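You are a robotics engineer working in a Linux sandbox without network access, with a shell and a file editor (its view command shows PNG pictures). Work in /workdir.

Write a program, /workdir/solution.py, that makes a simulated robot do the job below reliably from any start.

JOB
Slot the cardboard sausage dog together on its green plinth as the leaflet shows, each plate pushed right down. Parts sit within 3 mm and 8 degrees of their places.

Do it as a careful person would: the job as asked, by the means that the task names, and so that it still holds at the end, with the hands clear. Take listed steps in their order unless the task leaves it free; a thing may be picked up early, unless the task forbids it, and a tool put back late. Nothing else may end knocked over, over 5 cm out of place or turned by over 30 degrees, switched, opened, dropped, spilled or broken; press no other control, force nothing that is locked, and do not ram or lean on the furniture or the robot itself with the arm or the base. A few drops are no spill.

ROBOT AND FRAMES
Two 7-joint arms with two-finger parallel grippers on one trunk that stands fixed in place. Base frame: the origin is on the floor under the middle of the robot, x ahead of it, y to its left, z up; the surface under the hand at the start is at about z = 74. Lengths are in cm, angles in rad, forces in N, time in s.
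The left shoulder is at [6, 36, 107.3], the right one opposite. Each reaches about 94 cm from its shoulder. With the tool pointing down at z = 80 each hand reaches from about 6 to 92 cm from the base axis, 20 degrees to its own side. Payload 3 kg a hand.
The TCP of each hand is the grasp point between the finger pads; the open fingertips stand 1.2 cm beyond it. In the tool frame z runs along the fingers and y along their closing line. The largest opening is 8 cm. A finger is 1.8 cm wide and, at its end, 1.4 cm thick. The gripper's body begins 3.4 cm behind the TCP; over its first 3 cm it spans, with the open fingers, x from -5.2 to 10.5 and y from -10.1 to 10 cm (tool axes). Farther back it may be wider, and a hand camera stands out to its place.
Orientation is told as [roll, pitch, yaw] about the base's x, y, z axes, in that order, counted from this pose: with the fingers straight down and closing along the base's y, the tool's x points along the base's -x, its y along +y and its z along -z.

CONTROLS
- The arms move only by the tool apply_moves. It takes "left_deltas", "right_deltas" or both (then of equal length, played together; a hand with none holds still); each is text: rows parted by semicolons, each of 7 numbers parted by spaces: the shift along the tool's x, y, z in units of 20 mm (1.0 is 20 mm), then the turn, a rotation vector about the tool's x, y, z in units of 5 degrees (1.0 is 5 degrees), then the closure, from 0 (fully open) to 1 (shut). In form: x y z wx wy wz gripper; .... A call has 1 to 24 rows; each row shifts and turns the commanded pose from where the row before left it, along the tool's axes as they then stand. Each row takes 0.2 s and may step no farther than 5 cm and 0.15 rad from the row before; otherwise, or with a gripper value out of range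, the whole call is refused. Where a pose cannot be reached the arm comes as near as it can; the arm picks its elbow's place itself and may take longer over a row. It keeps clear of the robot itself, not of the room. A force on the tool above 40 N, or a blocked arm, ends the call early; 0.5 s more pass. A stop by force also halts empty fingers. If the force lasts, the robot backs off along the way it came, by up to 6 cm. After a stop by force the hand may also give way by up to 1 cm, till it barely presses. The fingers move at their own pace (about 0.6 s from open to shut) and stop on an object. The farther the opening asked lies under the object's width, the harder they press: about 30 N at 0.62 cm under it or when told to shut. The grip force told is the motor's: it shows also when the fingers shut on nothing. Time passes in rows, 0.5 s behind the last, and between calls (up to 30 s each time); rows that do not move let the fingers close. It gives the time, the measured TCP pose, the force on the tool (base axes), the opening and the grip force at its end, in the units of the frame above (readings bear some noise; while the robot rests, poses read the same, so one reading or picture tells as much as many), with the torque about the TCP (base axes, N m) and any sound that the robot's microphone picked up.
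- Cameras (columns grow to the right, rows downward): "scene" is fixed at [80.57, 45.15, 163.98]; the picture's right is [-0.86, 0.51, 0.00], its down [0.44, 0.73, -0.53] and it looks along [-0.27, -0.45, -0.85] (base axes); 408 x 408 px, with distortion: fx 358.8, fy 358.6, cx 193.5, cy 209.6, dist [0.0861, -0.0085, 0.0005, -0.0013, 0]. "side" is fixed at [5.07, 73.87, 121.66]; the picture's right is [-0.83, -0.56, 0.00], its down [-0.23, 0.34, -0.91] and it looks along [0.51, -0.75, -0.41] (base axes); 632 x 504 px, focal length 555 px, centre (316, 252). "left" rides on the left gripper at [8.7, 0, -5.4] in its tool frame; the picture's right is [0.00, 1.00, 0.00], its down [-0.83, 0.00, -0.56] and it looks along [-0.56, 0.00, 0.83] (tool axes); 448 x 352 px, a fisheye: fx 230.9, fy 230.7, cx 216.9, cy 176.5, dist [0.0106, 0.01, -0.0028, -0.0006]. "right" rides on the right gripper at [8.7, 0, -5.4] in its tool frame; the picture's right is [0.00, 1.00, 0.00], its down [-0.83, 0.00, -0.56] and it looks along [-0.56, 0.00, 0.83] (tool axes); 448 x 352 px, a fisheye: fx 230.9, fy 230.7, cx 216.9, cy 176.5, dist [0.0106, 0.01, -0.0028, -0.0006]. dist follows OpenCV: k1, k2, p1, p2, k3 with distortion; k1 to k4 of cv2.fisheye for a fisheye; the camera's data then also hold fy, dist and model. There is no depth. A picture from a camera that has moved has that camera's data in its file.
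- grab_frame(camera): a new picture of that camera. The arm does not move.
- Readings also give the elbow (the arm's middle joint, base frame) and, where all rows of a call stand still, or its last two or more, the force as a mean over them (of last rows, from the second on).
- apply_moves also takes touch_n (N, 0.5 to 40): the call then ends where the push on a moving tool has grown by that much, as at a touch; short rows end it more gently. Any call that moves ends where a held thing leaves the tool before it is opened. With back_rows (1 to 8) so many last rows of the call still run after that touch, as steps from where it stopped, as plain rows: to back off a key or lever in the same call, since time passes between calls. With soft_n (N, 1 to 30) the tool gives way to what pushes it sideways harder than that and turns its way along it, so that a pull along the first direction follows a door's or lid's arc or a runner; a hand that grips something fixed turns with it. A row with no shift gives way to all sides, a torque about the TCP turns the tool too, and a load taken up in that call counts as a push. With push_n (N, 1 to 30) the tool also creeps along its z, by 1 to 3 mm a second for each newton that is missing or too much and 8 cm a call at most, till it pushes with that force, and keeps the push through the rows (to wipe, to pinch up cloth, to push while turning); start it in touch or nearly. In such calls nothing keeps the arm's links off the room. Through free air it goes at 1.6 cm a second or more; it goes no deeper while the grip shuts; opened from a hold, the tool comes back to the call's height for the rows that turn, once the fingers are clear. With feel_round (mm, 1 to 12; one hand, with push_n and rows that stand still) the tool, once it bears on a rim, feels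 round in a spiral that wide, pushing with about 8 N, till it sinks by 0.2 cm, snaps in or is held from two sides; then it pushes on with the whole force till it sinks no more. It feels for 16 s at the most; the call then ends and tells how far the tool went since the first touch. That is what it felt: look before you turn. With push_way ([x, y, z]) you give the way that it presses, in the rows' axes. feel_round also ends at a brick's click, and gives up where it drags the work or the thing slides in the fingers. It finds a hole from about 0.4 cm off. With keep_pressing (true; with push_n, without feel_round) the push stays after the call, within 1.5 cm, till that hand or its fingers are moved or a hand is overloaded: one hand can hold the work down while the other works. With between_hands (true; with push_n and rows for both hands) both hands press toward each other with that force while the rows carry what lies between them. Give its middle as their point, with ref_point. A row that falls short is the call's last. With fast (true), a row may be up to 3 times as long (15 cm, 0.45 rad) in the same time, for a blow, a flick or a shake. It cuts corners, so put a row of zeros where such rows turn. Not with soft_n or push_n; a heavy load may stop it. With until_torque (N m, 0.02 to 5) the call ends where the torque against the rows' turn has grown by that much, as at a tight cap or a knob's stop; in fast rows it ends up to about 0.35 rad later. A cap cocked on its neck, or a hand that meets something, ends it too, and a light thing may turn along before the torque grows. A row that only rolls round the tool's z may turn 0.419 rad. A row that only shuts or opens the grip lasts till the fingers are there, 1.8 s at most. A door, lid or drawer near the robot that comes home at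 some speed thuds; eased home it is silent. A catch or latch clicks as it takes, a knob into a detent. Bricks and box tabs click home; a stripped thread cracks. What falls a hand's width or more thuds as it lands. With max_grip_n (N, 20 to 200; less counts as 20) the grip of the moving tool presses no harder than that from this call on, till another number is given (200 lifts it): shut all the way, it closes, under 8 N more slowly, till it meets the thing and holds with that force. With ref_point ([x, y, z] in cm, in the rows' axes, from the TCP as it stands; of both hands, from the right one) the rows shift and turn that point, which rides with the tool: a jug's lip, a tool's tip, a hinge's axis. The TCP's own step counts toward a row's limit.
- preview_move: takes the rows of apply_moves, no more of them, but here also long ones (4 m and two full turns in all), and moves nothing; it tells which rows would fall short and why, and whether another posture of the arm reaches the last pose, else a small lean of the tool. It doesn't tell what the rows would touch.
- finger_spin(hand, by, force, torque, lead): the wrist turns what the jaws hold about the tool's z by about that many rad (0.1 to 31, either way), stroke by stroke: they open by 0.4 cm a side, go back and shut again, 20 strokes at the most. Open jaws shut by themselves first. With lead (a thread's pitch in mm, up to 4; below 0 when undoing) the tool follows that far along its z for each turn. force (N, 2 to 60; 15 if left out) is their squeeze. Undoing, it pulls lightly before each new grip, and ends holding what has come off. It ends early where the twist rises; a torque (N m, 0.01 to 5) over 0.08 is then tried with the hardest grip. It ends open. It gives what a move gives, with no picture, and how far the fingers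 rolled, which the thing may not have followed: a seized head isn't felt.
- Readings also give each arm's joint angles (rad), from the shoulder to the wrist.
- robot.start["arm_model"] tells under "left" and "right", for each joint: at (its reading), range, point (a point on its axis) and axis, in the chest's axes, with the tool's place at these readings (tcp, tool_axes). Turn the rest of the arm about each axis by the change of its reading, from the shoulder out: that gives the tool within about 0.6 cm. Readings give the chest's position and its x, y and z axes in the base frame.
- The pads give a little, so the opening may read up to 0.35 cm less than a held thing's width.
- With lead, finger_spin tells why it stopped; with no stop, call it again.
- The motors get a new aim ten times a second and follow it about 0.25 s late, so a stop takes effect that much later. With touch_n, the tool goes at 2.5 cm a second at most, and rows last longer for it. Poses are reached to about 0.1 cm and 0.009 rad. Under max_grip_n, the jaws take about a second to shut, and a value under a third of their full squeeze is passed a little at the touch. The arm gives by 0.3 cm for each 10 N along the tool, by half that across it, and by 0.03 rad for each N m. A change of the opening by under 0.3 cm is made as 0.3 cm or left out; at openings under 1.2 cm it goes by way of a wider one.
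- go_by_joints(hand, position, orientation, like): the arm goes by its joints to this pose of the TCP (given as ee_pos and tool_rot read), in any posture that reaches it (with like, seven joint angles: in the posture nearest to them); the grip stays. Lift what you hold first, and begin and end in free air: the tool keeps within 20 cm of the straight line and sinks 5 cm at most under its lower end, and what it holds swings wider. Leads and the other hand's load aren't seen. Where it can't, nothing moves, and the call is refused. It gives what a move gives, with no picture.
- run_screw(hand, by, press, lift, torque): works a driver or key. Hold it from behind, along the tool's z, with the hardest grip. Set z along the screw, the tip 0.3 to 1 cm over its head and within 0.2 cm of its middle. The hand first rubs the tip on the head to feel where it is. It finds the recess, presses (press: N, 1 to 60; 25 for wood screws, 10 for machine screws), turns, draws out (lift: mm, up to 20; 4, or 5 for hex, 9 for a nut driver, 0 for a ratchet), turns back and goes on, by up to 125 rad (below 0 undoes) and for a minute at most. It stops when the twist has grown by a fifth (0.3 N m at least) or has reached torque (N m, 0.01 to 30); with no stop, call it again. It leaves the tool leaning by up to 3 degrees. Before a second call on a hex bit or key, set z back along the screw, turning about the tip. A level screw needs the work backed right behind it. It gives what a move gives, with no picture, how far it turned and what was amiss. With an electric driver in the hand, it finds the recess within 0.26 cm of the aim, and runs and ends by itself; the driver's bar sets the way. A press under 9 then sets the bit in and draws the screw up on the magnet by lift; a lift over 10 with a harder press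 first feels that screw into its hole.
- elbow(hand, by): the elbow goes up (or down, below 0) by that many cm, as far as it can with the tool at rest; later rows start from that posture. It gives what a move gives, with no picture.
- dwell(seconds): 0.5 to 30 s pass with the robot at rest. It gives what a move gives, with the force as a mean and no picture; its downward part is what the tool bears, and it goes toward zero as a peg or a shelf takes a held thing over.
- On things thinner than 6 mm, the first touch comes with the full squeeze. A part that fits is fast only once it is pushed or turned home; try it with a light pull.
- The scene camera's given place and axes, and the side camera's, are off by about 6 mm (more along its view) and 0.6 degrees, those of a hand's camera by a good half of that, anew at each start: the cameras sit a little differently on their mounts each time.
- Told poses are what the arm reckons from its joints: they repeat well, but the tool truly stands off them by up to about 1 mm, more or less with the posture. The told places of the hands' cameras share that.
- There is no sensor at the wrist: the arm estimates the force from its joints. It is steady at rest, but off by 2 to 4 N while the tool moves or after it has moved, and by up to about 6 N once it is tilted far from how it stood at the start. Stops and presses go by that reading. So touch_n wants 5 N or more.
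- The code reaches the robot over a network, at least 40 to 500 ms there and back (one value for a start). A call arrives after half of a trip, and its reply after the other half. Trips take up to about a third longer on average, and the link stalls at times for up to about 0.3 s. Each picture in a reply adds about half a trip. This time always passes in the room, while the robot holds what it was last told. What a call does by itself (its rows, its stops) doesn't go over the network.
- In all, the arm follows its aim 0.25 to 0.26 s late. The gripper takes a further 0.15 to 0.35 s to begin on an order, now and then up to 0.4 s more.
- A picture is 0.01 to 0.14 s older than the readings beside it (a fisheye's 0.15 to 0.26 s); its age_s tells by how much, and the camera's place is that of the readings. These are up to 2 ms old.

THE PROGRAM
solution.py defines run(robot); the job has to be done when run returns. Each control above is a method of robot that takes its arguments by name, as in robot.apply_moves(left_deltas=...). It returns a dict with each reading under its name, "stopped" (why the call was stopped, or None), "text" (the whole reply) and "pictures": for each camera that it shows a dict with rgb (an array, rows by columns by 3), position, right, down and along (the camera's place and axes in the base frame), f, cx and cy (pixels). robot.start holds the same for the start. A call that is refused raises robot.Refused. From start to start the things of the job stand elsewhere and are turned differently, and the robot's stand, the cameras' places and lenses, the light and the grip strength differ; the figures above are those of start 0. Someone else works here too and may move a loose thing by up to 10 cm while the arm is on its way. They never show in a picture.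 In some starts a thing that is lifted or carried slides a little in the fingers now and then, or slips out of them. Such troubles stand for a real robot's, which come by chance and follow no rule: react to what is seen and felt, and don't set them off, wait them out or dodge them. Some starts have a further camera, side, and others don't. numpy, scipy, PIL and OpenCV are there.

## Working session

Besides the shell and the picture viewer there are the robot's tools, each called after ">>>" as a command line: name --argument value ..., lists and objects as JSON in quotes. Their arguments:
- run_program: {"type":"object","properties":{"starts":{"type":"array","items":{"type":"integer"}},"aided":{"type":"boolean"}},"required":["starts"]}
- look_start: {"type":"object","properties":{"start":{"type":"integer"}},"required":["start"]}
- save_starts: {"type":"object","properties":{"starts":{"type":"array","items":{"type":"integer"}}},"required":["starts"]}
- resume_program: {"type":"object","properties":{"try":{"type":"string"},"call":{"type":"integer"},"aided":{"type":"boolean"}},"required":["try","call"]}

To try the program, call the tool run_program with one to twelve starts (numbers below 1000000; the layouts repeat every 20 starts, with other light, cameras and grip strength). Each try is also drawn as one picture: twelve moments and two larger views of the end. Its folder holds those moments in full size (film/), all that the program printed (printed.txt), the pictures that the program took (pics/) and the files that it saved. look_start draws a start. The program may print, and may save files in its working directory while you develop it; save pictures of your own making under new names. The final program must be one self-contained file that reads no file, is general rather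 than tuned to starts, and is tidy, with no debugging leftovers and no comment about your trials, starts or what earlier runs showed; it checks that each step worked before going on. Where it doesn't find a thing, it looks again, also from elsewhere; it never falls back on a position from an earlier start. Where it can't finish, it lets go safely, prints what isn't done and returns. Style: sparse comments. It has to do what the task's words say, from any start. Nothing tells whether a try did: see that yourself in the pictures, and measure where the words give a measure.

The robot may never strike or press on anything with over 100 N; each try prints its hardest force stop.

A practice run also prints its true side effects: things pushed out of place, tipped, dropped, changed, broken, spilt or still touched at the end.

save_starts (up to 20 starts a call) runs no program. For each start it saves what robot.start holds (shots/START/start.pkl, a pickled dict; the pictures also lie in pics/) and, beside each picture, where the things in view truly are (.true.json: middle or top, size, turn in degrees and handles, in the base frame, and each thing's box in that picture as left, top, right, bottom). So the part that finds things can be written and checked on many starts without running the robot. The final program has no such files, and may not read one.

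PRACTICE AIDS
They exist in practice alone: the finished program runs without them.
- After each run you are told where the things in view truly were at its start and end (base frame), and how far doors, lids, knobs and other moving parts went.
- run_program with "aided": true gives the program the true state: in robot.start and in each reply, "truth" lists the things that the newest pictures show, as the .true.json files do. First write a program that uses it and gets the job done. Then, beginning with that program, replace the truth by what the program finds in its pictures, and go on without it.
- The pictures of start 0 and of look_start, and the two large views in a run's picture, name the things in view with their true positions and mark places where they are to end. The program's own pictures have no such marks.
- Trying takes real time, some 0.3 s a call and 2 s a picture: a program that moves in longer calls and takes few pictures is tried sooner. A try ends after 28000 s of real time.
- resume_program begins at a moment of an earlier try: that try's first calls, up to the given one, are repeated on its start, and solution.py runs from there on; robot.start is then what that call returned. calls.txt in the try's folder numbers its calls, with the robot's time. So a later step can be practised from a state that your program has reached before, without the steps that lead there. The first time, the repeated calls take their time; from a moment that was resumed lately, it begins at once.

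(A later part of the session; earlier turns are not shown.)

```bash
cd /workdir; sed -n 1,420p src/e_job.py
```

```text
# ---------------------------------------------------------------- grips and seats

FLIP = pose(turn=(0, np.pi, 0))
# how a plate is held: the fingers' offset from its middle, and how far they reach down over it
HOLDS = {LEG: (0, 3.0), BODY: (-1.2, 2.8), RED: (0, 2.15), YELLOW: (0, 1.85), BLUE: (0, 1.65), COLLAR: (1.4, 2.6),
         HEAD: (0, 2.2), MUZZLE: (1.35, 2.0), NOSE: (1.35, 1.4), EAR: (0, 1.7)}


def grip_of(shape, hold=None):
    """The tool's pose in the frame of the plate that it holds."""
    offset, depth = hold or HOLDS[shape]
    top = 4.2 if shape is BODY else shape.height
    grip = pose((offset, top - depth + TIP, 0), (np.pi / 2, 0, 0))
    return FLIP @ grip if shape is BODY else grip


def top_of(part, aside=0.0):
    """The tool's pose with its fingertips on a standing plate."""
    return levelled(part.T) @ pose((0, part.shape.height + TIP, aside), (np.pi / 2, 0, 0))


def on_tips(p, yaw, lean):
    """The tool's pose with its fingertips down at a point, leaning so that the camera rises."""
    return raised(tool_down(p, yaw), 0.9 * np.sin(lean)) @ pose(turn=(0, lean, 0)) @ pose(-TIP * UP)


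def grips_on(part, angles=np.arange(24) * np.pi / 12, asides=(0, 0.6, -0.6, 1.3, -1.3, 2.4, -2.4)):
    """Ways to take a plate however it lies: (merit, kind, tool pose, opening).

    The kinds: by its 'faces', by its 'sides' so that the other hand can take it over, or by any other 'edges'.
    """
    shape, slope = part.shape, np.arccos(min(part.normal[2], 1))
    middle = carry(part.T, (-1.2, 2.1, 0)) if shape is BODY else part.centre
    frames = []
    if slope < 0.9:
        way = -part.laid()[:3, 0] if shape is BODY else part.laid()[:3, 1]
        lean = pose(middle, turn_onto(UP, part.normal) * (slope > 0.1))
        frames += [('edges' if a else 'sides', lean @ flat((0, 0, 0), np.arctan2(way[1], way[0]) + a)) for a in angles]
    if slope > 0.2:
        frames += [(kind, flat(middle, np.arctan2(part.normal[1], part.normal[0]) + k * np.pi / 2))
                   for k, kind in enumerate(('edges', 'faces') * 2) if kind == 'edges' or slope > 0.75]
    points = carry(part.T, np.vstack([shape.face + z * UP for z in (-THICK / 2, THICK / 2)]))
    for (kind, frame), aside, depth in product(frames, asides, (2.2, 1.3)):
        frame = frame @ pose((aside - 9.6 * (shape is BODY and kind == 'sides'), 0, 0))
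        kind = 'edges' if kind == 'sides' and abs(aside) > 0.7 else kind
        P = carry(inv(frame), points)
        halves = [P[abs(P[:, 0] - x) < 0.45] for x in (-0.45, 0.45)]
        if not all(map(len, halves)):
            continue
        Q = np.vstack(halves)
        tip, skew = Q[:, 2].max() - depth, 0
        if kind != 'faces':
            tip = max(Q[:, 2].min(), -0.9, Q[:, 2].max() - 4.2)
            skew = max(abs(end(halves[0][:, 1]) - end(halves[1][:, 1])) for end in (np.min, np.max))
            if depth < 2 or skew > 0.33 or np.ptp(P[abs(P[:, 0]) < 1.6, 1]) > 7.6:
                continue
        y = Q[Q[:, 2] >= tip, 1]
        for margin, lean in product((1.6, 0.9), (0, 0.35) if kind == 'edges' else (0,)):
            if np.ptp(y) + margin <= 8:
                tool = frame @ on_tips((0, (y.min() + y.max()) / 2, tip), 0, lean)
                merit = 0.15 * (depth + margin - abs(aside)) - 0.6 * (kind == 'edges') - skew - 4 * (1 + tool[2, 2])
                yield merit, kind, tool, np.ptp(y) + margin


class Seat:
    """A plate's place on its host, and the heights above it at which the plate meets something on the way down.

    It is caught at stops[0] if it is off along its width, at stops[1] if it is off through its thickness and at
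    stops[2] if both. At release the fingers have to let go; they then press on it, aside from its middle.
    """

    def __init__(self, shape, host, place, stops, release=0.0, aside=0.0):
        self.shape, self.host, self.place = shape, host, place
        self.stops, self.release, self.aside = stops, release, aside
        self.free = max(min(stops) - 0.5, release + 0.2)

    def way_in(self, height):
        """The plate's poses on the way down from a height, relative to its place."""
        return pose((0, height, 0)), pose((0, self.release or -0.3, 0))

    def offsets(self, height):
        """What to try when the plate is caught at a height; nothing if it should not have met anything there."""
        near = [abs(height - stop) < 0.35 for stop in self.stops]
        ways = [way for way, hit in zip(((1, 0, 0), (0, 0, 1)), near) if hit or near[2]]
        return [step * np.array(way) for size in (0.12, 0.24) for way in ways for step in (size, -size)]


class Socket(Seat):
    """A leg's slot in the plinth. It has no lead-in, so the leg goes in corner first and is then set straight."""

    def __init__(self, x):
        super().__init__(LEG, PLINTH, upright((x, 0, -1.0), -np.pi / 2), (1.0, 1.0, 1.6))
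        self.free = 0.35

    def way_in(self, height):
        corner = ((-0.4, 1.3, 0.2), (-0.4, 0.55, 0.2), (0.03, 0.55, 0.2), (0.12, 0.55, 0), (0.08, -0.3, 0))
        return [pose((x, y, 0)) @ about((2.8, 0, 0), -tilt * UP) for x, y, tilt in corner]

    def offsets(self, height):
        return [np.array((0, 0, z)) for z in (0.12, -0.12, 0.24, -0.24) if height < 1.9]


def crossing(shape, host, slot, release, aside=0.0):
    x, end, mouth = host.slots[slot]
    depth = shape.slots[0][1]
    return Seat(shape, host, pose((x, end - depth, 0), (0, -np.pi / 2, 0)),
                (depth, mouth - end, depth + mouth - end), release, aside)


SEATS = [
    Socket(-9.6),
    Socket(9.6),
    Seat(BODY, PLINTH, upright((0, 0, 2.8), 0), (2.0, 3.0, 5.0)),
    *(crossing(shape, BODY, 6 + k, 1.65 if k < 2 else 1.25)
      for k, shape in enumerate((RED, YELLOW, RED, YELLOW, BLUE, YELLOW, BLUE))),
    crossing(COLLAR, BODY, 3, 0.4, -1.1),
    crossing(HEAD, BODY, 2, 1.85),
    crossing(MUZZLE, BODY, 1, 0.4, 1.0),
    crossing(NOSE, BODY, 0, 0.35),
    crossing(EAR, HEAD, 1, 1.15),
    crossing(EAR, HEAD, 2, 1.15),
]
ATTEMPTS = 14
SPINE, LAST_RIB, OVERHANGING = SEATS[2], SEATS[9], SEATS[10:]


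# ---------------------------------------------------------------- the job

class Job:
    def __init__(self, robot):
        self.arms = self.left, self.right = Arm(robot, 'left'), Arm(robot, 'right')
        self.floor, self.middle = 74.3, 0.0
        self.plinth = self.holder = None
        self.waiting, self.dog, self.grooves = [], {}, []
        self.rows = None
        self.steadied = self.room_made = False

    @property
    def plates(self):
        return [*self.waiting, *self.dog.values()]

    @property
    def missing(self):
        known = [p.shape for p in (*self.plates, self.left.load, self.right.load) if p]
        return {shape: n - known.count(shape) for shape, n in KIT.items() if n > known.count(shape)}

    def other(self, arm):
        return self.right if arm is self.left else self.left

    def host(self, seat):
        return next((p for p in (self.plinth, self.holder, *self.dog.values()) if p and p.shape is seat.host), None)

    def target(self, seat):
        return self.host(seat).T @ seat.place

    def obstacles(self, but=None):
        """Points on the plates, the boards, the racks and the leaflet behind them."""
        points = [p.hull for p in (*self.plates, self.plinth, self.holder) if p and p is not but]
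        points += [carry(p.T, p.shape.face[::23]) for p in self.plates if p is not but]
        for T in self.grooves:
            tops = grid(np.linspace(-4.5, 4.5, 10), np.linspace(-6, 6, 13), self.floor + 1.4)
            tops = carry(flat((*T[:2, 3], 0), yaw_of(T)), tops)
            points.append(tops[(tops[:, 0] > self.rows[0] - 1.6) & (tops[:, 0] < self.rows[1] + 1.6)])
        for z in range(0, 24, 2):
            points.append(grid([self.rows[1] + 7 + 0.25 * z], self.middle + np.arange(-20, 21), self.floor + z))
        return np.vstack(points)

    def surroundings(self, part):
        """The obstacles and the table round a plate."""
        points, span = self.obstacles(but=part), np.arange(-13, 13.1, 1.3)
        near = points[np.linalg.norm((points - part.centre)[:, :2], axis=1) < 24]
        return np.vstack([near, grid(part.centre[0] + span, part.centre[1] + span, self.floor)])

    def on_table(self, p):
        return self.rows[0] - 2.5 < p[0] < self.rows[1] + 2 and abs(p[1] - self.middle) < 37

    # ------------------------------------------------------------ getting about

    def height_between(self, arm, a, b):
        """The tool height at which the hand and its load, should that slide, pass over all between two places."""
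        if not self.plates:
            return self.floor + 15
        P = np.vstack([p.hull for p in self.plates])
        way = (b - a)[:2]
        along = np.clip((P - a)[:, :2] @ way / (way @ way + 1e-9), 0, 1)
        distance = np.linalg.norm((P - a)[:, :2] - np.outer(along, way), axis=1)
        zones = [(12.5, -2.0), (max(arm.opening, 8 - 8 * arm.closure) / 2 + 3.5, TIP + 1.5)]
        if arm.load:
            Q = carry(arm.load.held, arm.load.shape.hull)
            zones.append((np.hypot(Q[:, 0], Q[:, 1]).max() + 1.5, Q[:, 2].max() + 3.2))
        return max(P[distance < radius, 2].max(initial=self.floor + 1.8) + above for radius, above in zones)

    def travel(self, arm, goal, **options):
        here, there = arm.aim[:3, 3], goal[:3, 3]
        z = self.height_between(arm, here, there)
        corners = [raised(T, z - T[2, 3]) for T in (arm.aim, goal) if T[2, 3] < z - 0.05]
        if here[2] > z and there[2] < z - 0.05:
            corners = corners[-1:]
        arm.go(*corners, goal, **options)

    def view_from(self, arm, goal):
        if self.plates:
            goal = raised(goal, max(self.height_between(arm, goal[:3, 3], goal[:3, 3]) - goal[2, 3], 0))
        self.travel(arm, goal, rest=1)
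        return arm.look()

    def unsteady(self):
        if self.steadied:
            self.steadied = False
            T = self.right.aim
            self.right.go(raised(T, 2), tool_down(T[:3, 3] + 4 * UP, heading(T)), stride=1)

    def park(self, arm):
        if arm is self.right:
            self.unsteady()
        spot = tool_down((50, arm.sign * 38 + 4, self.floor + 22), -arm.sign * 0.8)
        if np.linalg.norm(arm.p - spot[:3, 3]) > 1:
            self.travel(arm, spot)

    def side_of(self, p):
        """The arm on whose side of the table a place lies, or None for the middle."""
        y = p[1] - self.middle
        return None if abs(y) < 15 else self.left if y > 0 else self.right

    def nearest(self, p):
        return min(self.arms, key=lambda arm: arm.stretch(tool_down(p, 0)))

    def make_way(self, arm, p=None):
        """Clears the other hand away; the steadying hand stays for work at a place that is far enough from it."""
        if arm is self.right:
            self.unsteady()
        if not self.steadied or p is None or self.side_of(p) is not self.left:
            self.park(self.other(arm))

    # ------------------------------------------------------------ looking round

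    def overview(self, arm):
        """Views of one rack and of the holder."""
        x, y, top = self.plinth.p
        spots = ((x - 10, y + 29 * arm.sign), (x - 24, y + 29 * arm.sign), (44, y + 8 * arm.sign))
        return [self.view_from(arm, tool_down((px, py, top + 17), 0)) for px, py in spots]

    def views_round(self, arm, p):
        """Views of a place from several sides."""
        self.make_way(arm)
        if not arm.load:
            arm.go(raised(arm.aim, max(self.floor + 14 - arm.p[2], 0)))
            arm.closure = 1
        spots = [tool_down((p[0] + dx, p[1], self.floor + 16), yaw * arm.sign)
                 for dx, yaw in ((-2, -1.5), (-7, -0.3), (-2, 1.2), (0, -2.7))]
        return [self.view_from(arm, arm.within_reach(T)) for T in spots]

    def locate(self, shape):
        """Finds the plinth or the holder, from farther and farther around."""
        for x, y, z in ((46, 28, 27.5), (56, 20, 27.5), (50, 16, 34)):
            views = [self.view_from(arm, tool_down((x, arm.sign * y + 4, self.floor + z), 0)) for arm in self.arms]
            board = find_board(views, shape, self.floor + shape.size[2], self.plates)
            if board:
                return board
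        raise Trouble(f'the {shape.name} was not found')

    def survey(self):
        self.plinth = self.locate(PLINTH)
        views, tops = [], []
        for arm in self.arms:
            views += self.overview(arm)
            shots = views[-1:]
            x, y, top = self.plinth.p
            for yaw, z in ((-1.57, 17), (-0.8, 14), (0.8, 14)):
                shots.append(self.view_from(arm, arm.within_reach(tool_down((x, y, top + z), yaw * arm.sign), 65)))
            arm.closure = 1
            shots.append(self.view_from(arm, tool_down((x - 6, y, top + 7), 0)))
            arm.closure = 0.75
            seen = calibrate(shots, self.plinth)
            note('cal', seen, arm.camera.mount, self.plinth.p)  # DBG
            tops.append(self.plinth.p[2])
            self.park(arm)
            if seen < 0.5:
                raise Trouble('the plinth is not where it was seen')
        self.floor = np.mean(tops) - PLINTH.size[2]
        self.take_stock(views)
        note(len(self.waiting), 'parts', [s.name for s in self.missing])  # DBG
        self.grooves = [levelled(p.T) for p in self.waiting if p.shape is not BODY]
        if not self.grooves:
            raise Trouble('the plates were not found')
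        x, y, _ = np.array([T[:3, 3] for T in self.grooves]).T
        self.rows, self.middle = (x.min(), x.max()), (y.min() + y.max()) / 2

    def take_stock(self, views):
        """Adds the plates that are still unaccounted for and that the views show standing in grooves."""
        missing = self.missing
        survey = Survey(views, self.floor + LEVELS, {s.colour for s in missing})
        for shape, count in missing.items():
            if shape is MUZZLE:  # it has nearly the colour of the rack
                places = vacant_places([p for p in self.waiting if p.shape is not BODY])
            else:
                yaws = np.radians(np.arange(-102, -77, 2 if shape is BODY else 6))
                places = coloured_places(survey, shape, yaws, count + 5)
            foot = self.floor + (0.6 if shape is BODY else 0.4)
            found = confirm(views, shape, places, foot, count, self.plates)
            self.waiting += found
            if found and shape is BODY:
                self.holder = Part(HOLDER, flat((*found[0].p[:2], self.floor + HOLDER.size[2]), yaw_of(found[0].T)))

    def measure(self, view, seat, load):
        """Refines the pose of a seat's host in a view from above it; tells whether it is there."""
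        host, others = self.host(seat), [*self.plates, load]
        copy = Part(host.shape, host.T)
        others = [p for p in others if p and p is not host]
        if isinstance(host.shape, Board):
            copy.T = flat((*host.p[:2], self.floor + host.shape.size[2]), yaw_of(host.T))
            seen = fit([view], [copy], (0.3, 0.3, 0.04, 0.001, 0.001, 0.03), others)
        elif host.shape is BODY:
            copy.T = upright((*host.p[:2], self.floor + 4.2), yaw_of(host.T))
            seen = fit([view], [copy], (0.3, 0.04, 0.3, 0.004, 0.03, 0.002), others)
        else:
            seen = fit([view], [copy], (0.03, 0.02, 0.03, 0.01, 0.06, 0.015), others, frame=host.T @ pose((0, 2.2, 0)))
        note('  measure', host.shape.name, round(seen, 2), (inv(host.T) @ copy.T)[:3, 3], turn_of(inv(host.T) @ copy.T) * 57.3)  # DBG
        if seen > 0.35:
            self.relocate(host, copy.T)
        return seen > 0.35

    def relocate(self, thing, T):
        """The plinth and the dog on it move as one."""
        change = T @ inv(thing.T)
        for part in [self.plinth, *self.dog.values()] if thing.shape in (PLINTH, BODY) else [thing]:
            part.T = change @ part.T

    def absent(self, views, part):
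        """Whether the views should show a thing where it is believed to be, and do not."""
        copy, others = Part(part.shape, part.T, part.sunk), [p for p in self.plates if p is not part]
        if shown(views, part, others) < 60:
            return False
        seen = fit(views, [copy], (0.2, 0.2, 0.2, 0.02, 0.02, 0.02), others, (4, 2, 1.5))
        note('   present?', part.shape.name, seen) if seen < 0.55 else 0  # DBG
        return seen < 0.35

    def review(self, views, place):
        """Forgets the plates that have gone, and finds the missing ones that the views show."""
        self.waiting = [p for p in self.waiting if not self.absent(views, p)]
        for seat in SEATS[2::-1]:
            if seat in self.dog and len(self.dog) <= 3 and self.absent(views, self.dog[seat]):
                del self.dog[seat]
        if sum(self.missing.values()) > 2:
            self.take_stock(views)
        if MUZZLE in self.missing:
            places = places_along(self.grooves, place)
            self.waiting += confirm(views, MUZZLE, places, self.floor + 0.4, 1, self.plates, 0.7)
        for shape, count in self.missing.items():
            for _ in range(count):
                seats = [s for s in SEATS if s.shape is shape and s not in self.dog and self.host(s)]
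                part = find_stray(views, shape, self.floor, self.plates, [self.target(s) for s in seats[:1]])
                if not part:
                    break
                note('found', shape.name, part.centre, part.T[:3, 1], part.T[:3, 2])  # DBG
                truth(None, part)  # DBG
                seat = next((s for s in seats if self.sits(part, s)), None)
                if seat:
                    part.T, self.dog[seat] = self.target(seat), part
                else:
                    self.waiting.append(part)

    def look_again(self, place):
        """Looks at a place where something went wrong, and all over if that leaves a plate missing."""
        if place is not None:
            views = self.views_round(self.nearest(place), place)
            for board in (self.plinth, self.holder):
                if board and self.absent(views, board):
                    found = find_board(views, board.shape, board.p[2], ()) or self.locate(board.shape)
                    self.relocate(board, flat((*found.p[:2], board.p[2]), yaw_of(found.T)))
            self.review(views, place)
        for arm, (ahead, out) in product(self.arms, ((0, 8), (-14, 10), (0, 28), (-14, 28))):
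            if self.missing:
                spot = self.plinth.p + (ahead, arm.sign * out, 0)
                self.review(self.views_round(arm, spot), spot)

    def sits(self, part, seat):
        error = inv(self.target(seat)) @ part.T
        if part.shape is not BODY and error[0, 0] < 0:
            error = error @ FLIP
        shifts = carry(error, part.shape.hull) - part.shape.hull
        return np.linalg.norm(shifts, axis=1).max() < 0.6 and abs(shifts[:, 1].mean()) < 0.3

    def check(self, views, seat):
        """Tells whether the views show a plate in its seat."""
        part = self.dog[seat]
        copy, others = Part(part.shape, self.target(seat)), [p for p in self.plates if p is not part]
        seen = fit(views, [copy], (0.15, 0.3, 0.15, 0.03, 0.05, 0.03), others, (4, 2, 1.5), copy.T @ pose((0, 3, 0)))
        error = inv(self.target(seat)) @ copy.T  # DBG
        note('  check', part.shape.name, seen, carry(error, (0, 3, 0)) - (0, 3, 0), turn_of(error) * 57.3)  # DBG
        return seen > 0.45 and self.sits(copy, seat)

    def views_of(self, arm, tool):
        """Two views, one from either side, of what lies under a tool pose."""
        ahead = max(heading(tool) + np.pi / 2, heading(tool) - np.pi / 2, key=lambda a: np.cos(a + 0.4 * arm.sign))
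        p = carry(flat((*tool[:2, 3], self.floor + 11.7), ahead), (-3, 0, 0))
        return [self.view_from(arm, arm.within_reach(tool_down(p, ahead + arm.sign * yaw))) for yaw in (0.6, -0.6)]

    # ------------------------------------------------------------ handling

    def draw_out(self, arm, part):
        """Lifts a plate; rocking it keeps it from wedging in a groove and lifting the rack."""
        self.waiting.remove(part)
        arm.load, part.sunk = part, 0
        start, swing = arm.aim, 0.005 if part.shape is BODY else 0.018
        arm.go(*(raised(turned(start, swing * (-1) ** k), 0.18 * k) for k in range(7) for _ in range(3)),
               raised(start, 1.5), raised(start, 2.2), raised(start, 3))

    def take(self, arm, part):
        """Takes a plate that stands upright."""
        shape = part.shape
        self.make_way(arm, part.p)
        grip = grip_of(shape)
        if shape is not BODY and np.cos(heading(part.T @ grip) + 0.9 * arm.sign) < 0:
            part.T = part.T @ FLIP
        arm.closure = 0.75
        views = self.views_of(arm, part.T @ grip)
        before = part.T  # DBG
```

```bash
cd /workdir; sed -n 420,882p src/e_job.py
```

```text
        before = part.T  # DBG
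        seen = fit(views, [part], (0.3, 0.1, 0.3, 0.015, 0.04, 0.003), self.plates, frame=part.T @ pose((0, 0.5, 0)))
        note('take', arm.side, shape.name, round(seen, 2), (inv(before) @ part.T)[:3, 3], turn_of(inv(before) @ part.T) * 57.3)  # DBG
        truth(arm, part)  # DBG
        if seen < 0.55:
            self.waiting.remove(part)
            raise Trouble(f'the {shape.name} is not where it stood', part.p)
        goal = levelled(part.T) @ grip
        arm.go(raised(goal, arm.aim[2, 3] - goal[2, 3]))
        arm.go(raised(goal, 3), goal, stride=1.5)
        arm.settle(goal)
        arm.shut_on(part, 0.25, 0.6, max_grip_n=200)
        part.held = inv(grip)
        part.held[[0, 2], 3] = (inv(arm.T) @ levelled(part.T))[[0, 2], 3]
        self.draw_out(arm, part)

    def sink(self, arm, seat, target, start):
        """Lowers the held plate from a height above its seat; gives the height at which it ends."""
        held = arm.load.held
        first, *rest = (target @ T @ inv(held) for T in seat.way_in(start))
        if arm.move(first, stride=0.5, touch_n=8):
            arm.settle(first, held[:3, 3])
            gap(arm, self.host(seat), seat)  # DBG
            arm.move(*rest, stride=0.4, touch_n=7)
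        note('    sink', round((arm.T @ held - target)[2, 3], 2), 'of', seat.release, seat.stops, arm.force)  # DBG
        return (arm.T @ held - target)[2, 3]

    def insert(self, arm, seat):
        """Lowers the held plate into its seat; where it is caught, it is lifted a little and tried beside that."""
        part, entry = arm.load, seat.stops[2]
        self.travel(arm, raised(self.target(seat) @ inv(part.held), entry + 3), rest=1)
        if seat in OVERHANGING:
            self.steady()
        if not self.measure(arm.look(), seat, part):
            raise Trouble(f'the {seat.host.name} is not where it stood', self.target(seat)[:3, 3])
        target = levelled(self.target(seat))
        height = self.sink(arm, seat, target, entry + 0.3)
        tries = seat.offsets(height)
        while height > seat.free and tries:
            trial = target @ pose(tries.pop(0))
            arm.go(raised(arm.aim, arm.p[2] - arm.aim[2, 3] + 0.4), stride=0.5)
            reached = self.sink(arm, seat, trial, height + 0.4)
            if reached < height - 0.4:
                target, height, tries = trial, reached, seat.offsets(reached)
        if height > seat.free:
            arm.go(raised(arm.aim, max(entry + 2 - height, 1)), stride=0.5)
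            raise Trouble(f'the {part.shape.name} does not go into its slot')

    def let_go(self, arm, T, resting=True):
        part = arm.load
        if resting:
            arm.go(raised(arm.aim, arm.p[2] - arm.aim[2, 3]))
        arm.set_opening(0.95)
        part.T, part.stray = T, False
        arm.go(arm.aim @ pose(-(HOLDS[part.shape][1] + 0.8) * UP), stride=0.7)
        return part

    def press(self, arm, top):
        """Bears down with the shut fingers where they should meet a plate; gives how far above that they stay."""
        arm.closure = 1
        arm.go(raised(top, 1.2), rest=2)
        arm.move(*(raised(top, z) for z in (0.5, 0.2, -0.1, -0.4)), stride=0.5, touch_n=12)
        note('  press', round(arm.p[2] - top[2, 3], 2), arm.force)  # DBG
        return arm.p[2] - top[2, 3]

    def push_down(self, arm, seat):
        """Pushes a plate right down; tells whether it ends at the height of its seat."""
        height = self.press(arm, top_of(self.dog[seat], seat.aside))
        arm.go(raised(arm.aim, 2), stride=1)
        truth(arm, self.dog[seat], '  final')  # DBG
        return abs(height) < 0.25

    def steady(self):
        """The right hand bears on the last rib, so that work on the overhanging head does not tip the dog."""
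        if self.steadied:
            return
        if not self.left.load:
            self.park(self.left)
        top = turned(top_of(self.dog[LAST_RIB]), 0.87)
        self.right.closure = 1
        self.travel(self.right, raised(top, 3.5))
        self.steadied = True
        if abs(self.press(self.right, top @ pose((0, 0, TIP), (0, -0.38, 0)) @ pose((-0.9, 0, -TIP)))) > 0.35:
            raise Trouble('the dog is not where it stood', self.plinth.p)

    def gap_to_racks(self, T):
        """How far the dog on a plinth at T stays from the middle of any plate that has to be taken beside it."""
        spine = carry(T, grid(np.linspace(-21.7, 15.4, 40), [0]))
        gaps = [9]
        for part in self.waiting:
            if part.shape not in (LEG, BODY):
                Q = carry(inv(part.T), spine)
                gaps += list(Q[abs(Q[:, 2]) < 11.5, 0] * np.sign(carry(inv(part.T), T[:3, 3])[0]))
        return min(gaps)

    def make_room(self, arm, seat):
        """Slides the plinth by the leg in it, by little, if the dog would stand in the way of the hands."""
        def cost(T, shift, yaw):
            strain = max(a.stretch(T @ s.place @ grip_of(s.shape)) for a, s in zip(self.arms, SEATS))
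            return 20 * max(5.7 - self.gap_to_racks(T), 0) + 20 * max(strain - 67, 0) + abs(shift) + 20 * abs(yaw)

        before = self.plinth.T
        if self.room_made or self.gap_to_racks(before) > 5.4:
            return
        self.room_made = True
        options = [(turned(shifted(before, (0, shift, 0)), yaw), shift, yaw)
                   for shift, yaw in product(np.arange(-4.25, 4.3, 0.25), np.radians(np.arange(-24, 25, 4)))]
        best, shift, yaw = min(options, key=lambda option: cost(*option))
        note('room', round(self.gap_to_racks(before), 2), shift, np.degrees(yaw), round(self.gap_to_racks(best), 2))  # DBG
        start = raised(arm.aim, arm.p[2] - arm.aim[2, 3] + 0.15)
        end = best @ inv(before) @ start
        self.plinth.T = best
        arm.go(start, *(turned(shifted(start, k * (end - start)[:3, 3]), k * yaw) for k in np.linspace(0.1, 1, 10)),
               stride=0.6)
        arm.go(*(raised(turned(end, 0.018 * (-1) ** k), 0.2 * k) for k in range(5) for _ in range(3)),
               raised(end, 1.5), raised(end, 3))
        self.insert(arm, seat)

    # ------------------------------------------------------------ plates that have slid or fallen

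    def touch_down(self, arm, T):
        """Lowers the held plate onto a flat top, and learns from that how far it hangs down."""
        part = arm.load
        goal = T @ inv(part.held)
        self.travel(arm, raised(goal, 3.2))
        if arm.move(raised(goal, -1.5), stride=0.4, touch_n=6):
            raise Trouble(f'the {part.shape.name} met nothing to stand on', T[:3, 3])
        note('  touch', arm.p[2] - goal[2, 3])  # DBG
        part.held = part.held @ pose((0, goal[2, 3] - arm.p[2] + 0.07, 0))

    def shelve(self, arm):
        """Stands the held plate where either hand can take it afresh: a leg on the plinth, the rest in the holder."""
        part = arm.load
        self.make_way(arm)
        if part.shape is not BODY and part.held[0, 0] < 0:
            part.held = part.held @ FLIP
        yaw = 0 if arm is self.right or part.shape is BODY else np.pi
        if part.shape is LEG:
            T = levelled(self.plinth.T @ upright((0, 0, 0), -np.pi / 2))
            self.touch_down(arm, T)
        else:
            def room(seat):
                T = self.target(seat)
                strain = max(a.stretch(T @ grip_of(seat.shape)) for a in self.arms)
                near = min(np.linalg.norm((p.hull - T[:3, 3])[:, :2], axis=1).min() for p in self.plates)
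                return min(near, 12) - max(strain - 64, 0)

            self.holder = self.holder or self.locate(HOLDER)
            seat = max((Seat(part.shape, HOLDER, upright((x, 0, -1.15), yaw), (1.15,) * 3)
                        for x in ((0,) if part.shape is BODY else (-4, 0, 4))), key=room)
            if part.stray:
                self.touch_down(arm, self.target(seat) @ pose((0, 1.15, 0.9)))
            self.insert(arm, seat)
            T, part.sunk = self.target(seat), 1.3
        self.waiting.append(self.let_go(arm, T))

    def best_grip(self, arm, part):
        points, options = self.surroundings(part), []
        for merit, kind, tool, opening in grips_on(part):
            room = clearance(tool, opening, points)
            if room > 0.05:
                ease = -0.05 * abs(wrap(heading(tool) + arm.sign * 0.5))
                options.append((merit + ease + min(room, 0.6), kind, tool, opening))
        options.sort(key=lambda option: -option[0])
        return next((o[1:] for o in options[:60] if arm.can_reach(o[2] @ pose(-12 * UP), o[2])), None)

    def approach(self, arm, tool, short):
        """Comes in along the fingers of a hand that may lean, and stays short of the pose."""
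        start = tool @ pose(-(short + 3 + 20 * (1 + tool[2, 2])) * UP)
        self.travel(arm, tool_down(start[:3, 3] + UP, heading(tool)))
        arm.go(start, tool @ pose(-short * UP), stride=1.5, rest=1)

    def straighten(self, arm):
        arm.go(raised(arm.aim, 2), raised(tool_down(arm.p, heading(arm.T)), 6), stride=1.5)

    def pick_up(self, arm, part, kind, tool, opening):
        """Takes a stray plate as it lies."""
        note('  grip', arm.side, part.shape.name, kind, tool[:3, 3], tool[:3, 2], heading(tool), opening)  # DBG
        arm.closure = 1 - opening / 8
        self.approach(arm, tool, TIP + 1 - carry(inv(tool), part.hull)[:, 2].min())
        arm.settle(arm.aim)
        if not arm.move(tool @ pose((0 if kind == 'faces' else 0.25) * UP), stride=0.3, touch_n=6):
            arm.go(arm.aim @ pose(-0.06 * UP))
        note('  down', (inv(tool) @ arm.T)[2, 3], arm.stop)  # DBG
        if kind == 'faces':
            arm.shut_on(part, 0.25, 0.6, max_grip_n=200)
            low, centre, jaw = part.hull[:, 2].min(), part.centre, arm.T[:3, 1]
            part.T = about(centre, turn_onto(part.normal, jaw * np.sign(part.normal @ jaw))) @ part.T
            part.T = shifted(part.T, jaw * ((arm.p - centre) @ jaw) + (low - part.hull[:, 2].min()) * UP)
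        else:
            arm.shut_on(part, opening - 3, opening - 0.3, max_grip_n=20)
        note('  shut', arm.opening)  # DBG
        part.held = inv(arm.T) @ part.T
        self.draw_out(arm, part)
        self.straighten(arm)

    def shifts_of(self, part, points):
        """Ways in which a plate can slide, those that end where there is room to grip it first."""
        low, high = part.hull[:, 2].min(), part.hull[:, 2].max()
        shadow = cKDTree(carry(part.T, part.shape.face[::3])[:, :2])
        things = points[(points[:, 2] > self.floor + 0.5) & (points[:, 2] < high + 0.3)]
        grips = list(grips_on(Part(part.shape, part.laid()), np.arange(12) * np.pi / 6, (0,)))

        def met(shift):
            return things[shadow.query((things - shift)[:, :2], distance_upper_bound=0.5)[0] < 0.5, 2]

        options, at_first = [], np.sum(met(0) > low + 0.3)
        for length, angle in product((1.5, 3, 5, 7, 10), np.arange(24) * np.pi / 12):
            shift = flat((0, 0, 0), angle)[:3, 0] * length
            blocked = any(np.sum(met(k * shift) > low + 0.3) > at_first * (k < 1) for k in (0.15, 0.3, 0.5, 0.75, 1))
            if self.on_table(part.centre + shift) and not blocked:
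                there = shift + (met(shift).max(initial=self.floor) + THICK / 2 - part.centre[2]) * UP
                rooms = [(merit, clearance(shifted(tool, there), width, points)) for merit, _, tool, width in grips]
                gains = [merit + min(room, 1.5) - 0.06 * length for merit, room in rooms if room > 0.2]
                options.append((max(gains, default=0.06 * length - 3), shift))
        return [shift for _, shift in sorted(options, key=lambda option: -option[0])]

    def nudge(self, arm, part):
        """Pushes a plate that cannot be gripped along by its edge; tells whether there was a way."""
        points, face = self.surroundings(part), carry(part.T, part.shape.face)
        for shift, lean, k in product(self.shifts_of(part, points), (0, 0.4), (0, 6, 3, 9, 1, 5, 7, 11, 2, 4, 8, 10)):
            frame = flat(part.centre * (1, 1, 0), np.arctan2(shift[1], shift[0]))
            Q, P, length = carry(inv(frame), face), carry(inv(frame), points), np.linalg.norm(shift)
            Q = Q[abs(Q[:, 1]) < 1.6]
            back, _, height = Q[Q[:, 0].argmin()]
            below = (abs(P[:, 1]) < 2) & (P[:, 0] > back - 4) & (P[:, 0] < back + length) & (P[:, 2] < height)
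            start = frame @ on_tips((back - 2.1, 0, P[below, 2].max(initial=self.floor) + 0.1), k * np.pi / 6, lean)
            path = [shifted(start, t * shift) for t in np.linspace(0, 1 + 1 / length, 6)]
            if all(clearance(T, 0, points) > 0.15 for T in path) and arm.can_reach(raised(start, 12), *path):
                break
        else:
            return False
        note('nudge', arm.side, part.shape.name, part.centre, shift, start[:3, 3], start[:3, 2], heading(start))  # DBG
        arm.closure = 1
        self.approach(arm, start, 1.5)
        self.waiting.remove(part)
        touched = not arm.move(raised(start, -0.3), stride=0.3, touch_n=6)
        rise = arm.p[2] - start[2, 3] + 0.1 if touched else 0
        arm.go(raised(start, rise))
        arm.move(raised(path[-1], rise), stride=0.45, touch_n=8)
        note('  nudged', touched, rise, arm.p - path[-1][:3, 3], arm.stop, arm.force)  # DBG
        self.straighten(arm)
        self.look_again(part.centre + shift)
        return True

    def lay_flat(self, arm):
        """Lays the held plate down where there is room to take it by its sides."""
        part, points, options = arm.load, self.obstacles(), []
        self.make_way(arm)
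        spots = grid(np.arange(self.rows[0] - 2, self.rows[1], 1.5), self.middle + arm.sign * np.arange(-18, 37, 1.5))
        free = cKDTree(points[:, :2]).query(spots[:, :2])[0]
        for side in (1, -1):
            tool = tool_down((0, 0, 0), 0)
            normal = side * (tool @ part.held)[:3, 2]
            if normal[2] < -0.1:
                continue
            fall = turn_onto(normal, UP)
            tilt = 0.6 * fall / np.linalg.norm(fall) if normal[2] < 0.6 else 0 * fall
            tool = pose(turn=tilt) @ tool
            hull = carry(tool @ part.held, part.shape.hull)
            lying = Part(part.shape, about(hull[hull[:, 2].argmin()], fall - tilt) @ tool @ part.held)
            origin = lying.centre
            while clearance(tool, 8, grid(range(-12, 13), range(-12, 13), origin[2] - 0.6), 9) < 0.15:
                origin[2] -= 0.2
            lying.T = shifted(lying.T, origin - lying.centre - 0.5 * UP)
            _, _, pinch, opening = next(grips_on(lying, (0,)))
            for k, yaw in product(np.argsort(-free)[:30], np.arange(12) * np.pi / 6):
                W = flat(spots[k] + (self.floor + 0.7) * UP, yaw) @ pose(-origin)
                room = min(clearance(W @ tool, 8, points), clearance(W @ pinch, opening, points), 2)
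                strain = max(max(arm.stretch(W @ T) for T in (tool, pinch)) - 64, 0)
                twist = max(abs(wrap(heading(W @ T) + arm.sign * 0.8)) for T in (tool, pinch))
                options.append((room + 0.3 * min(free[k], 7) - strain - 0.2 * twist, W @ tool, spots[k]))
        options.sort(key=lambda option: -option[0])
        goal, spot = next((o[1:] for o in options[:40] if arm.can_reach(raised(o[1], 12), o[1])), options[0][1:])
        note('lay flat', spot, goal[:3, 2], heading(goal), options[0][0])  # DBG
        self.travel(arm, raised(tool_down(goal[:3, 3], heading(goal)), 8))
        arm.go(raised(goal, 5))
        arm.move(goal, stride=0.5, touch_n=6)
        arm.set_opening(min(arm.opening + 3, 8))
        arm.go(arm.aim @ pose(-3 * UP), stride=0.7)
        self.straighten(arm)
        self.look_again(spot + self.floor * UP)

    def hand_over(self, giver):
        """Turns a plate that is held by its sides upright, and takes it by its faces with the other hand."""
        taker, part = self.other(giver), giver.load
        self.make_way(giver)
        way = np.array([0.17, -giver.sign * 0.985, 0])
        lying = tool_down((0, 0, 0), 0) @ part.held
        down = flat((0, 0, 0), np.arctan2(way[1], way[0]) - np.arctan2(lying[1, 1], lying[0, 1])) @ tool_down((0, 0, 0), 0)
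        level = pose(turn=np.pi / 2 * np.cross(way, UP)) @ down
        spot = np.array([46, self.middle, self.floor + 23]) - carry(level @ part.held, part.shape.centre) * (1, 1, 0)
        self.travel(giver, shifted(down, spot))
        try:
            giver.go(shifted(level, spot), rest=1)
            part.T = levelled(giver.T @ part.held)
            if part.shape is not BODY and part.T[0, 0] > 0:
                part.T = part.T @ FLIP
            grip = grip_of(part.shape, HOLDS[BODY] if part.shape is BODY else (0, 0.37 * part.shape.height))
            goal = shifted(part.T @ grip, -0.08 * way)
            taker.closure = 0.7
            taker.go(raised(taker.aim, goal[2, 3] + 5 - taker.p[2]), raised(goal, 5))
            taker.go(goal, stride=0.6, touch_n=10)
            taker.settle(goal)
            taker.shut_on(part, 0.25, 0.6, max_grip_n=200)
            note('  handed', taker.opening, giver.opening, taker.force, giver.force)  # DBG
            giver.set_opening(min(giver.opening + 1.6, 8))
            taker.load, part.held = part, inv(grip)
            giver.go(giver.aim @ pose(-3 * UP), stride=1)
        finally:
            aside = tool_down((50, self.middle + taker.sign * 30, taker.p[2] + 3), 0)
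            taker.go(raised(taker.aim, 3), aside)
            giver.go(shifted(down, spot))

    def put_right(self, arm):
        """Gets a plate that is held in some other way than it should be out of the hand."""
        part = arm.load
        part.stray = True
        upright_in_fingers = arm.opening < 0.7 and part.held[2, 1] < -0.93
        (self.shelve if upright_in_fingers else self.lay_flat)(arm)

    def rescue(self, part):
        """Brings a stray plate one step nearer to standing ready; tells whether a hand could get at it."""
        near = self.nearest(part.centre)
        self.make_way(near)
        near.closure = 1
        views = self.views_of(near, tool_down(part.centre, np.arctan2(*part.normal[1::-1]) + np.pi / 2))
        seen = fit_stray(views, part, self.plates, (5, 3, 2))
        note('rescue', near.side, part.shape.name, seen, part.centre, part.T[:3, 1], part.T[:3, 2])  # DBG
        truth(None, part)  # DBG
        if seen < 0.45:
            self.waiting.remove(part)
            raise Trouble(f'the {part.shape.name} is not where it lay', part.centre)
        arms = [arm for arm in (near, self.other(near)) if arm.stretch(tool_down(part.centre, 0)) < 76]
        for arm in arms:
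            self.make_way(arm)
            if grip := self.best_grip(arm, part):
                self.pick_up(arm, part, *grip)
                if grip[0] == 'sides':
                    self.hand_over(arm)
                    arm = self.other(arm)
                self.put_right(arm)
                return True
        for arm in arms:
            self.make_way(arm)
            if self.nudge(arm, part):
                return True
        return False

    # ------------------------------------------------------------ building

    def fetch(self, seat):
        """Gives the arm that holds a plate for the seat."""
        for _ in range(6):
            if not any(self.rescue(p) for p in list(self.waiting) if p.stray and p.shape is seat.shape):
                break
        if seat in self.dog:
            return None
        goal = raised(self.target(seat) @ grip_of(seat.shape), 4)
        able = [self.left] if seat in OVERHANGING or seat is SPINE else self.arms
        able = [arm for arm in able if arm.stretch(goal) < Arm.REACH]
        parts = [p for p in self.waiting if p.shape is seat.shape and not p.stray]
        if not able or not parts:
            raise Trouble(f'no {seat.shape.name} is to be had' if able else 'the dog is out of reach')
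        near = min(able, key=lambda a: a.stretch(goal))
        part = max(parts, key=lambda p: (not self.side_of(p.p), near.sign * p.p[1]))
        arm = self.side_of(part.p) or near
        if arm not in able:
            self.take(arm, part)
            self.shelve(arm)
            arm = near
        if seat in OVERHANGING and self.side_of(part.p):
            self.steady()
        self.take(arm, part)
        return arm

    def fill(self, seat):
        arm = self.fetch(seat)
        if not arm:
            return
        self.insert(arm, seat)
        if not self.dog:
            self.make_room(arm, seat)
        part = self.dog[seat] = self.let_go(arm, self.target(seat), resting=not seat.release)
        if not (seat.release and self.push_down(arm, seat)):
            self.make_way(arm)
            if not self.check(self.views_of(arm, part.T @ grip_of(part.shape)), seat):
                del self.dog[seat]
                raise Trouble(f'the {part.shape.name} does not sit in its slot', part.p)

    def inspect(self):
        body, arm = self.dog[SPINE], self.left
        self.make_way(arm)
        arm.closure = 0
        spots = [tool_down(carry(body.T, (x, 13, 2)), yaw_of(body.T) + np.pi / 2 + yaw)
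                 for x, yaw in ((-17, -0.9), (-12, 0.8), (-3, -0.8), (3, 0.8))]
        views = [self.view_from(arm, arm.within_reach(T)) for T in spots]
        copy = Part(BODY, body.T)
        if fit(views, [copy], (0.2, 0.1, 0.2, 0.02, 0.02, 0.005), [p for p in self.plates if p is not body]) < 0.45:
            raise Trouble('the dog is not where it stood', self.plinth.p)
        self.relocate(body, copy.T)
        for seat in SEATS[:2:-1]:
            if not self.check(views, seat):
                top = top_of(self.dog[seat], seat.aside)
                arm = self.left if seat in OVERHANGING else self.nearest(top[:3, 3])
                self.make_way(arm)
                if seat in OVERHANGING:
                    self.steady()
                arm.closure = 1
                self.travel(arm, raised(top, 4))
                if not self.push_down(arm, seat):
                    raise Trouble(f'the {seat.shape.name} does not sit in its slot', self.dog.pop(seat).p)

    def recover(self, trouble):
        self.unsteady()
        if trouble.place is not None or self.missing:
            self.look_again(trouble.place)
        for arm in self.arms:
            if arm.load:
                self.put_right(arm)

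    def build(self):
        """Tells whether the dog is complete."""
        trouble = None
        for _ in range(ATTEMPTS):
            try:
                if not self.grooves:
                    self.survey()
                    checkpoint(self)  # DBG
                elif trouble:
                    self.recover(trouble)
                while seat := next((s for s in SEATS if s not in self.dog), None):
                    self.fill(seat)
                    checkpoint(self)  # DBG
                self.inspect()
                return True
            except Exception as setback:
                trouble = setback if isinstance(setback, Trouble) else Trouble(repr(setback))
                print('Setback:', trouble)
                note('BUG', traceback.format_exc()[-700:]) if trouble is not setback else 0  # DBG
                setback_seen(self, trouble)  # DBG
        return False

    def withdraw(self):
        """Puts down whatever is still held and clears both hands away."""
        for arm in self.arms[::-1]:
            with suppress(Exception):
                if arm.load:
                    self.put_right(arm)
            with suppress(Exception):
                if arm.load:
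                    arm.move(raised(arm.aim, self.floor + 2 - arm.p[2]), stride=0.5, touch_n=6)
                    arm.set_opening(8)
            with suppress(Exception):
                self.park(arm)


def run(robot):
    job = Job(robot)
    done = job.build()
    job.withdraw()
    unfilled = ', '.join(seat.shape.name for seat in SEATS if seat not in job.dog)
    print('The dog is complete.' if done else f'Not done: {unfilled or "the final check"}.')
```

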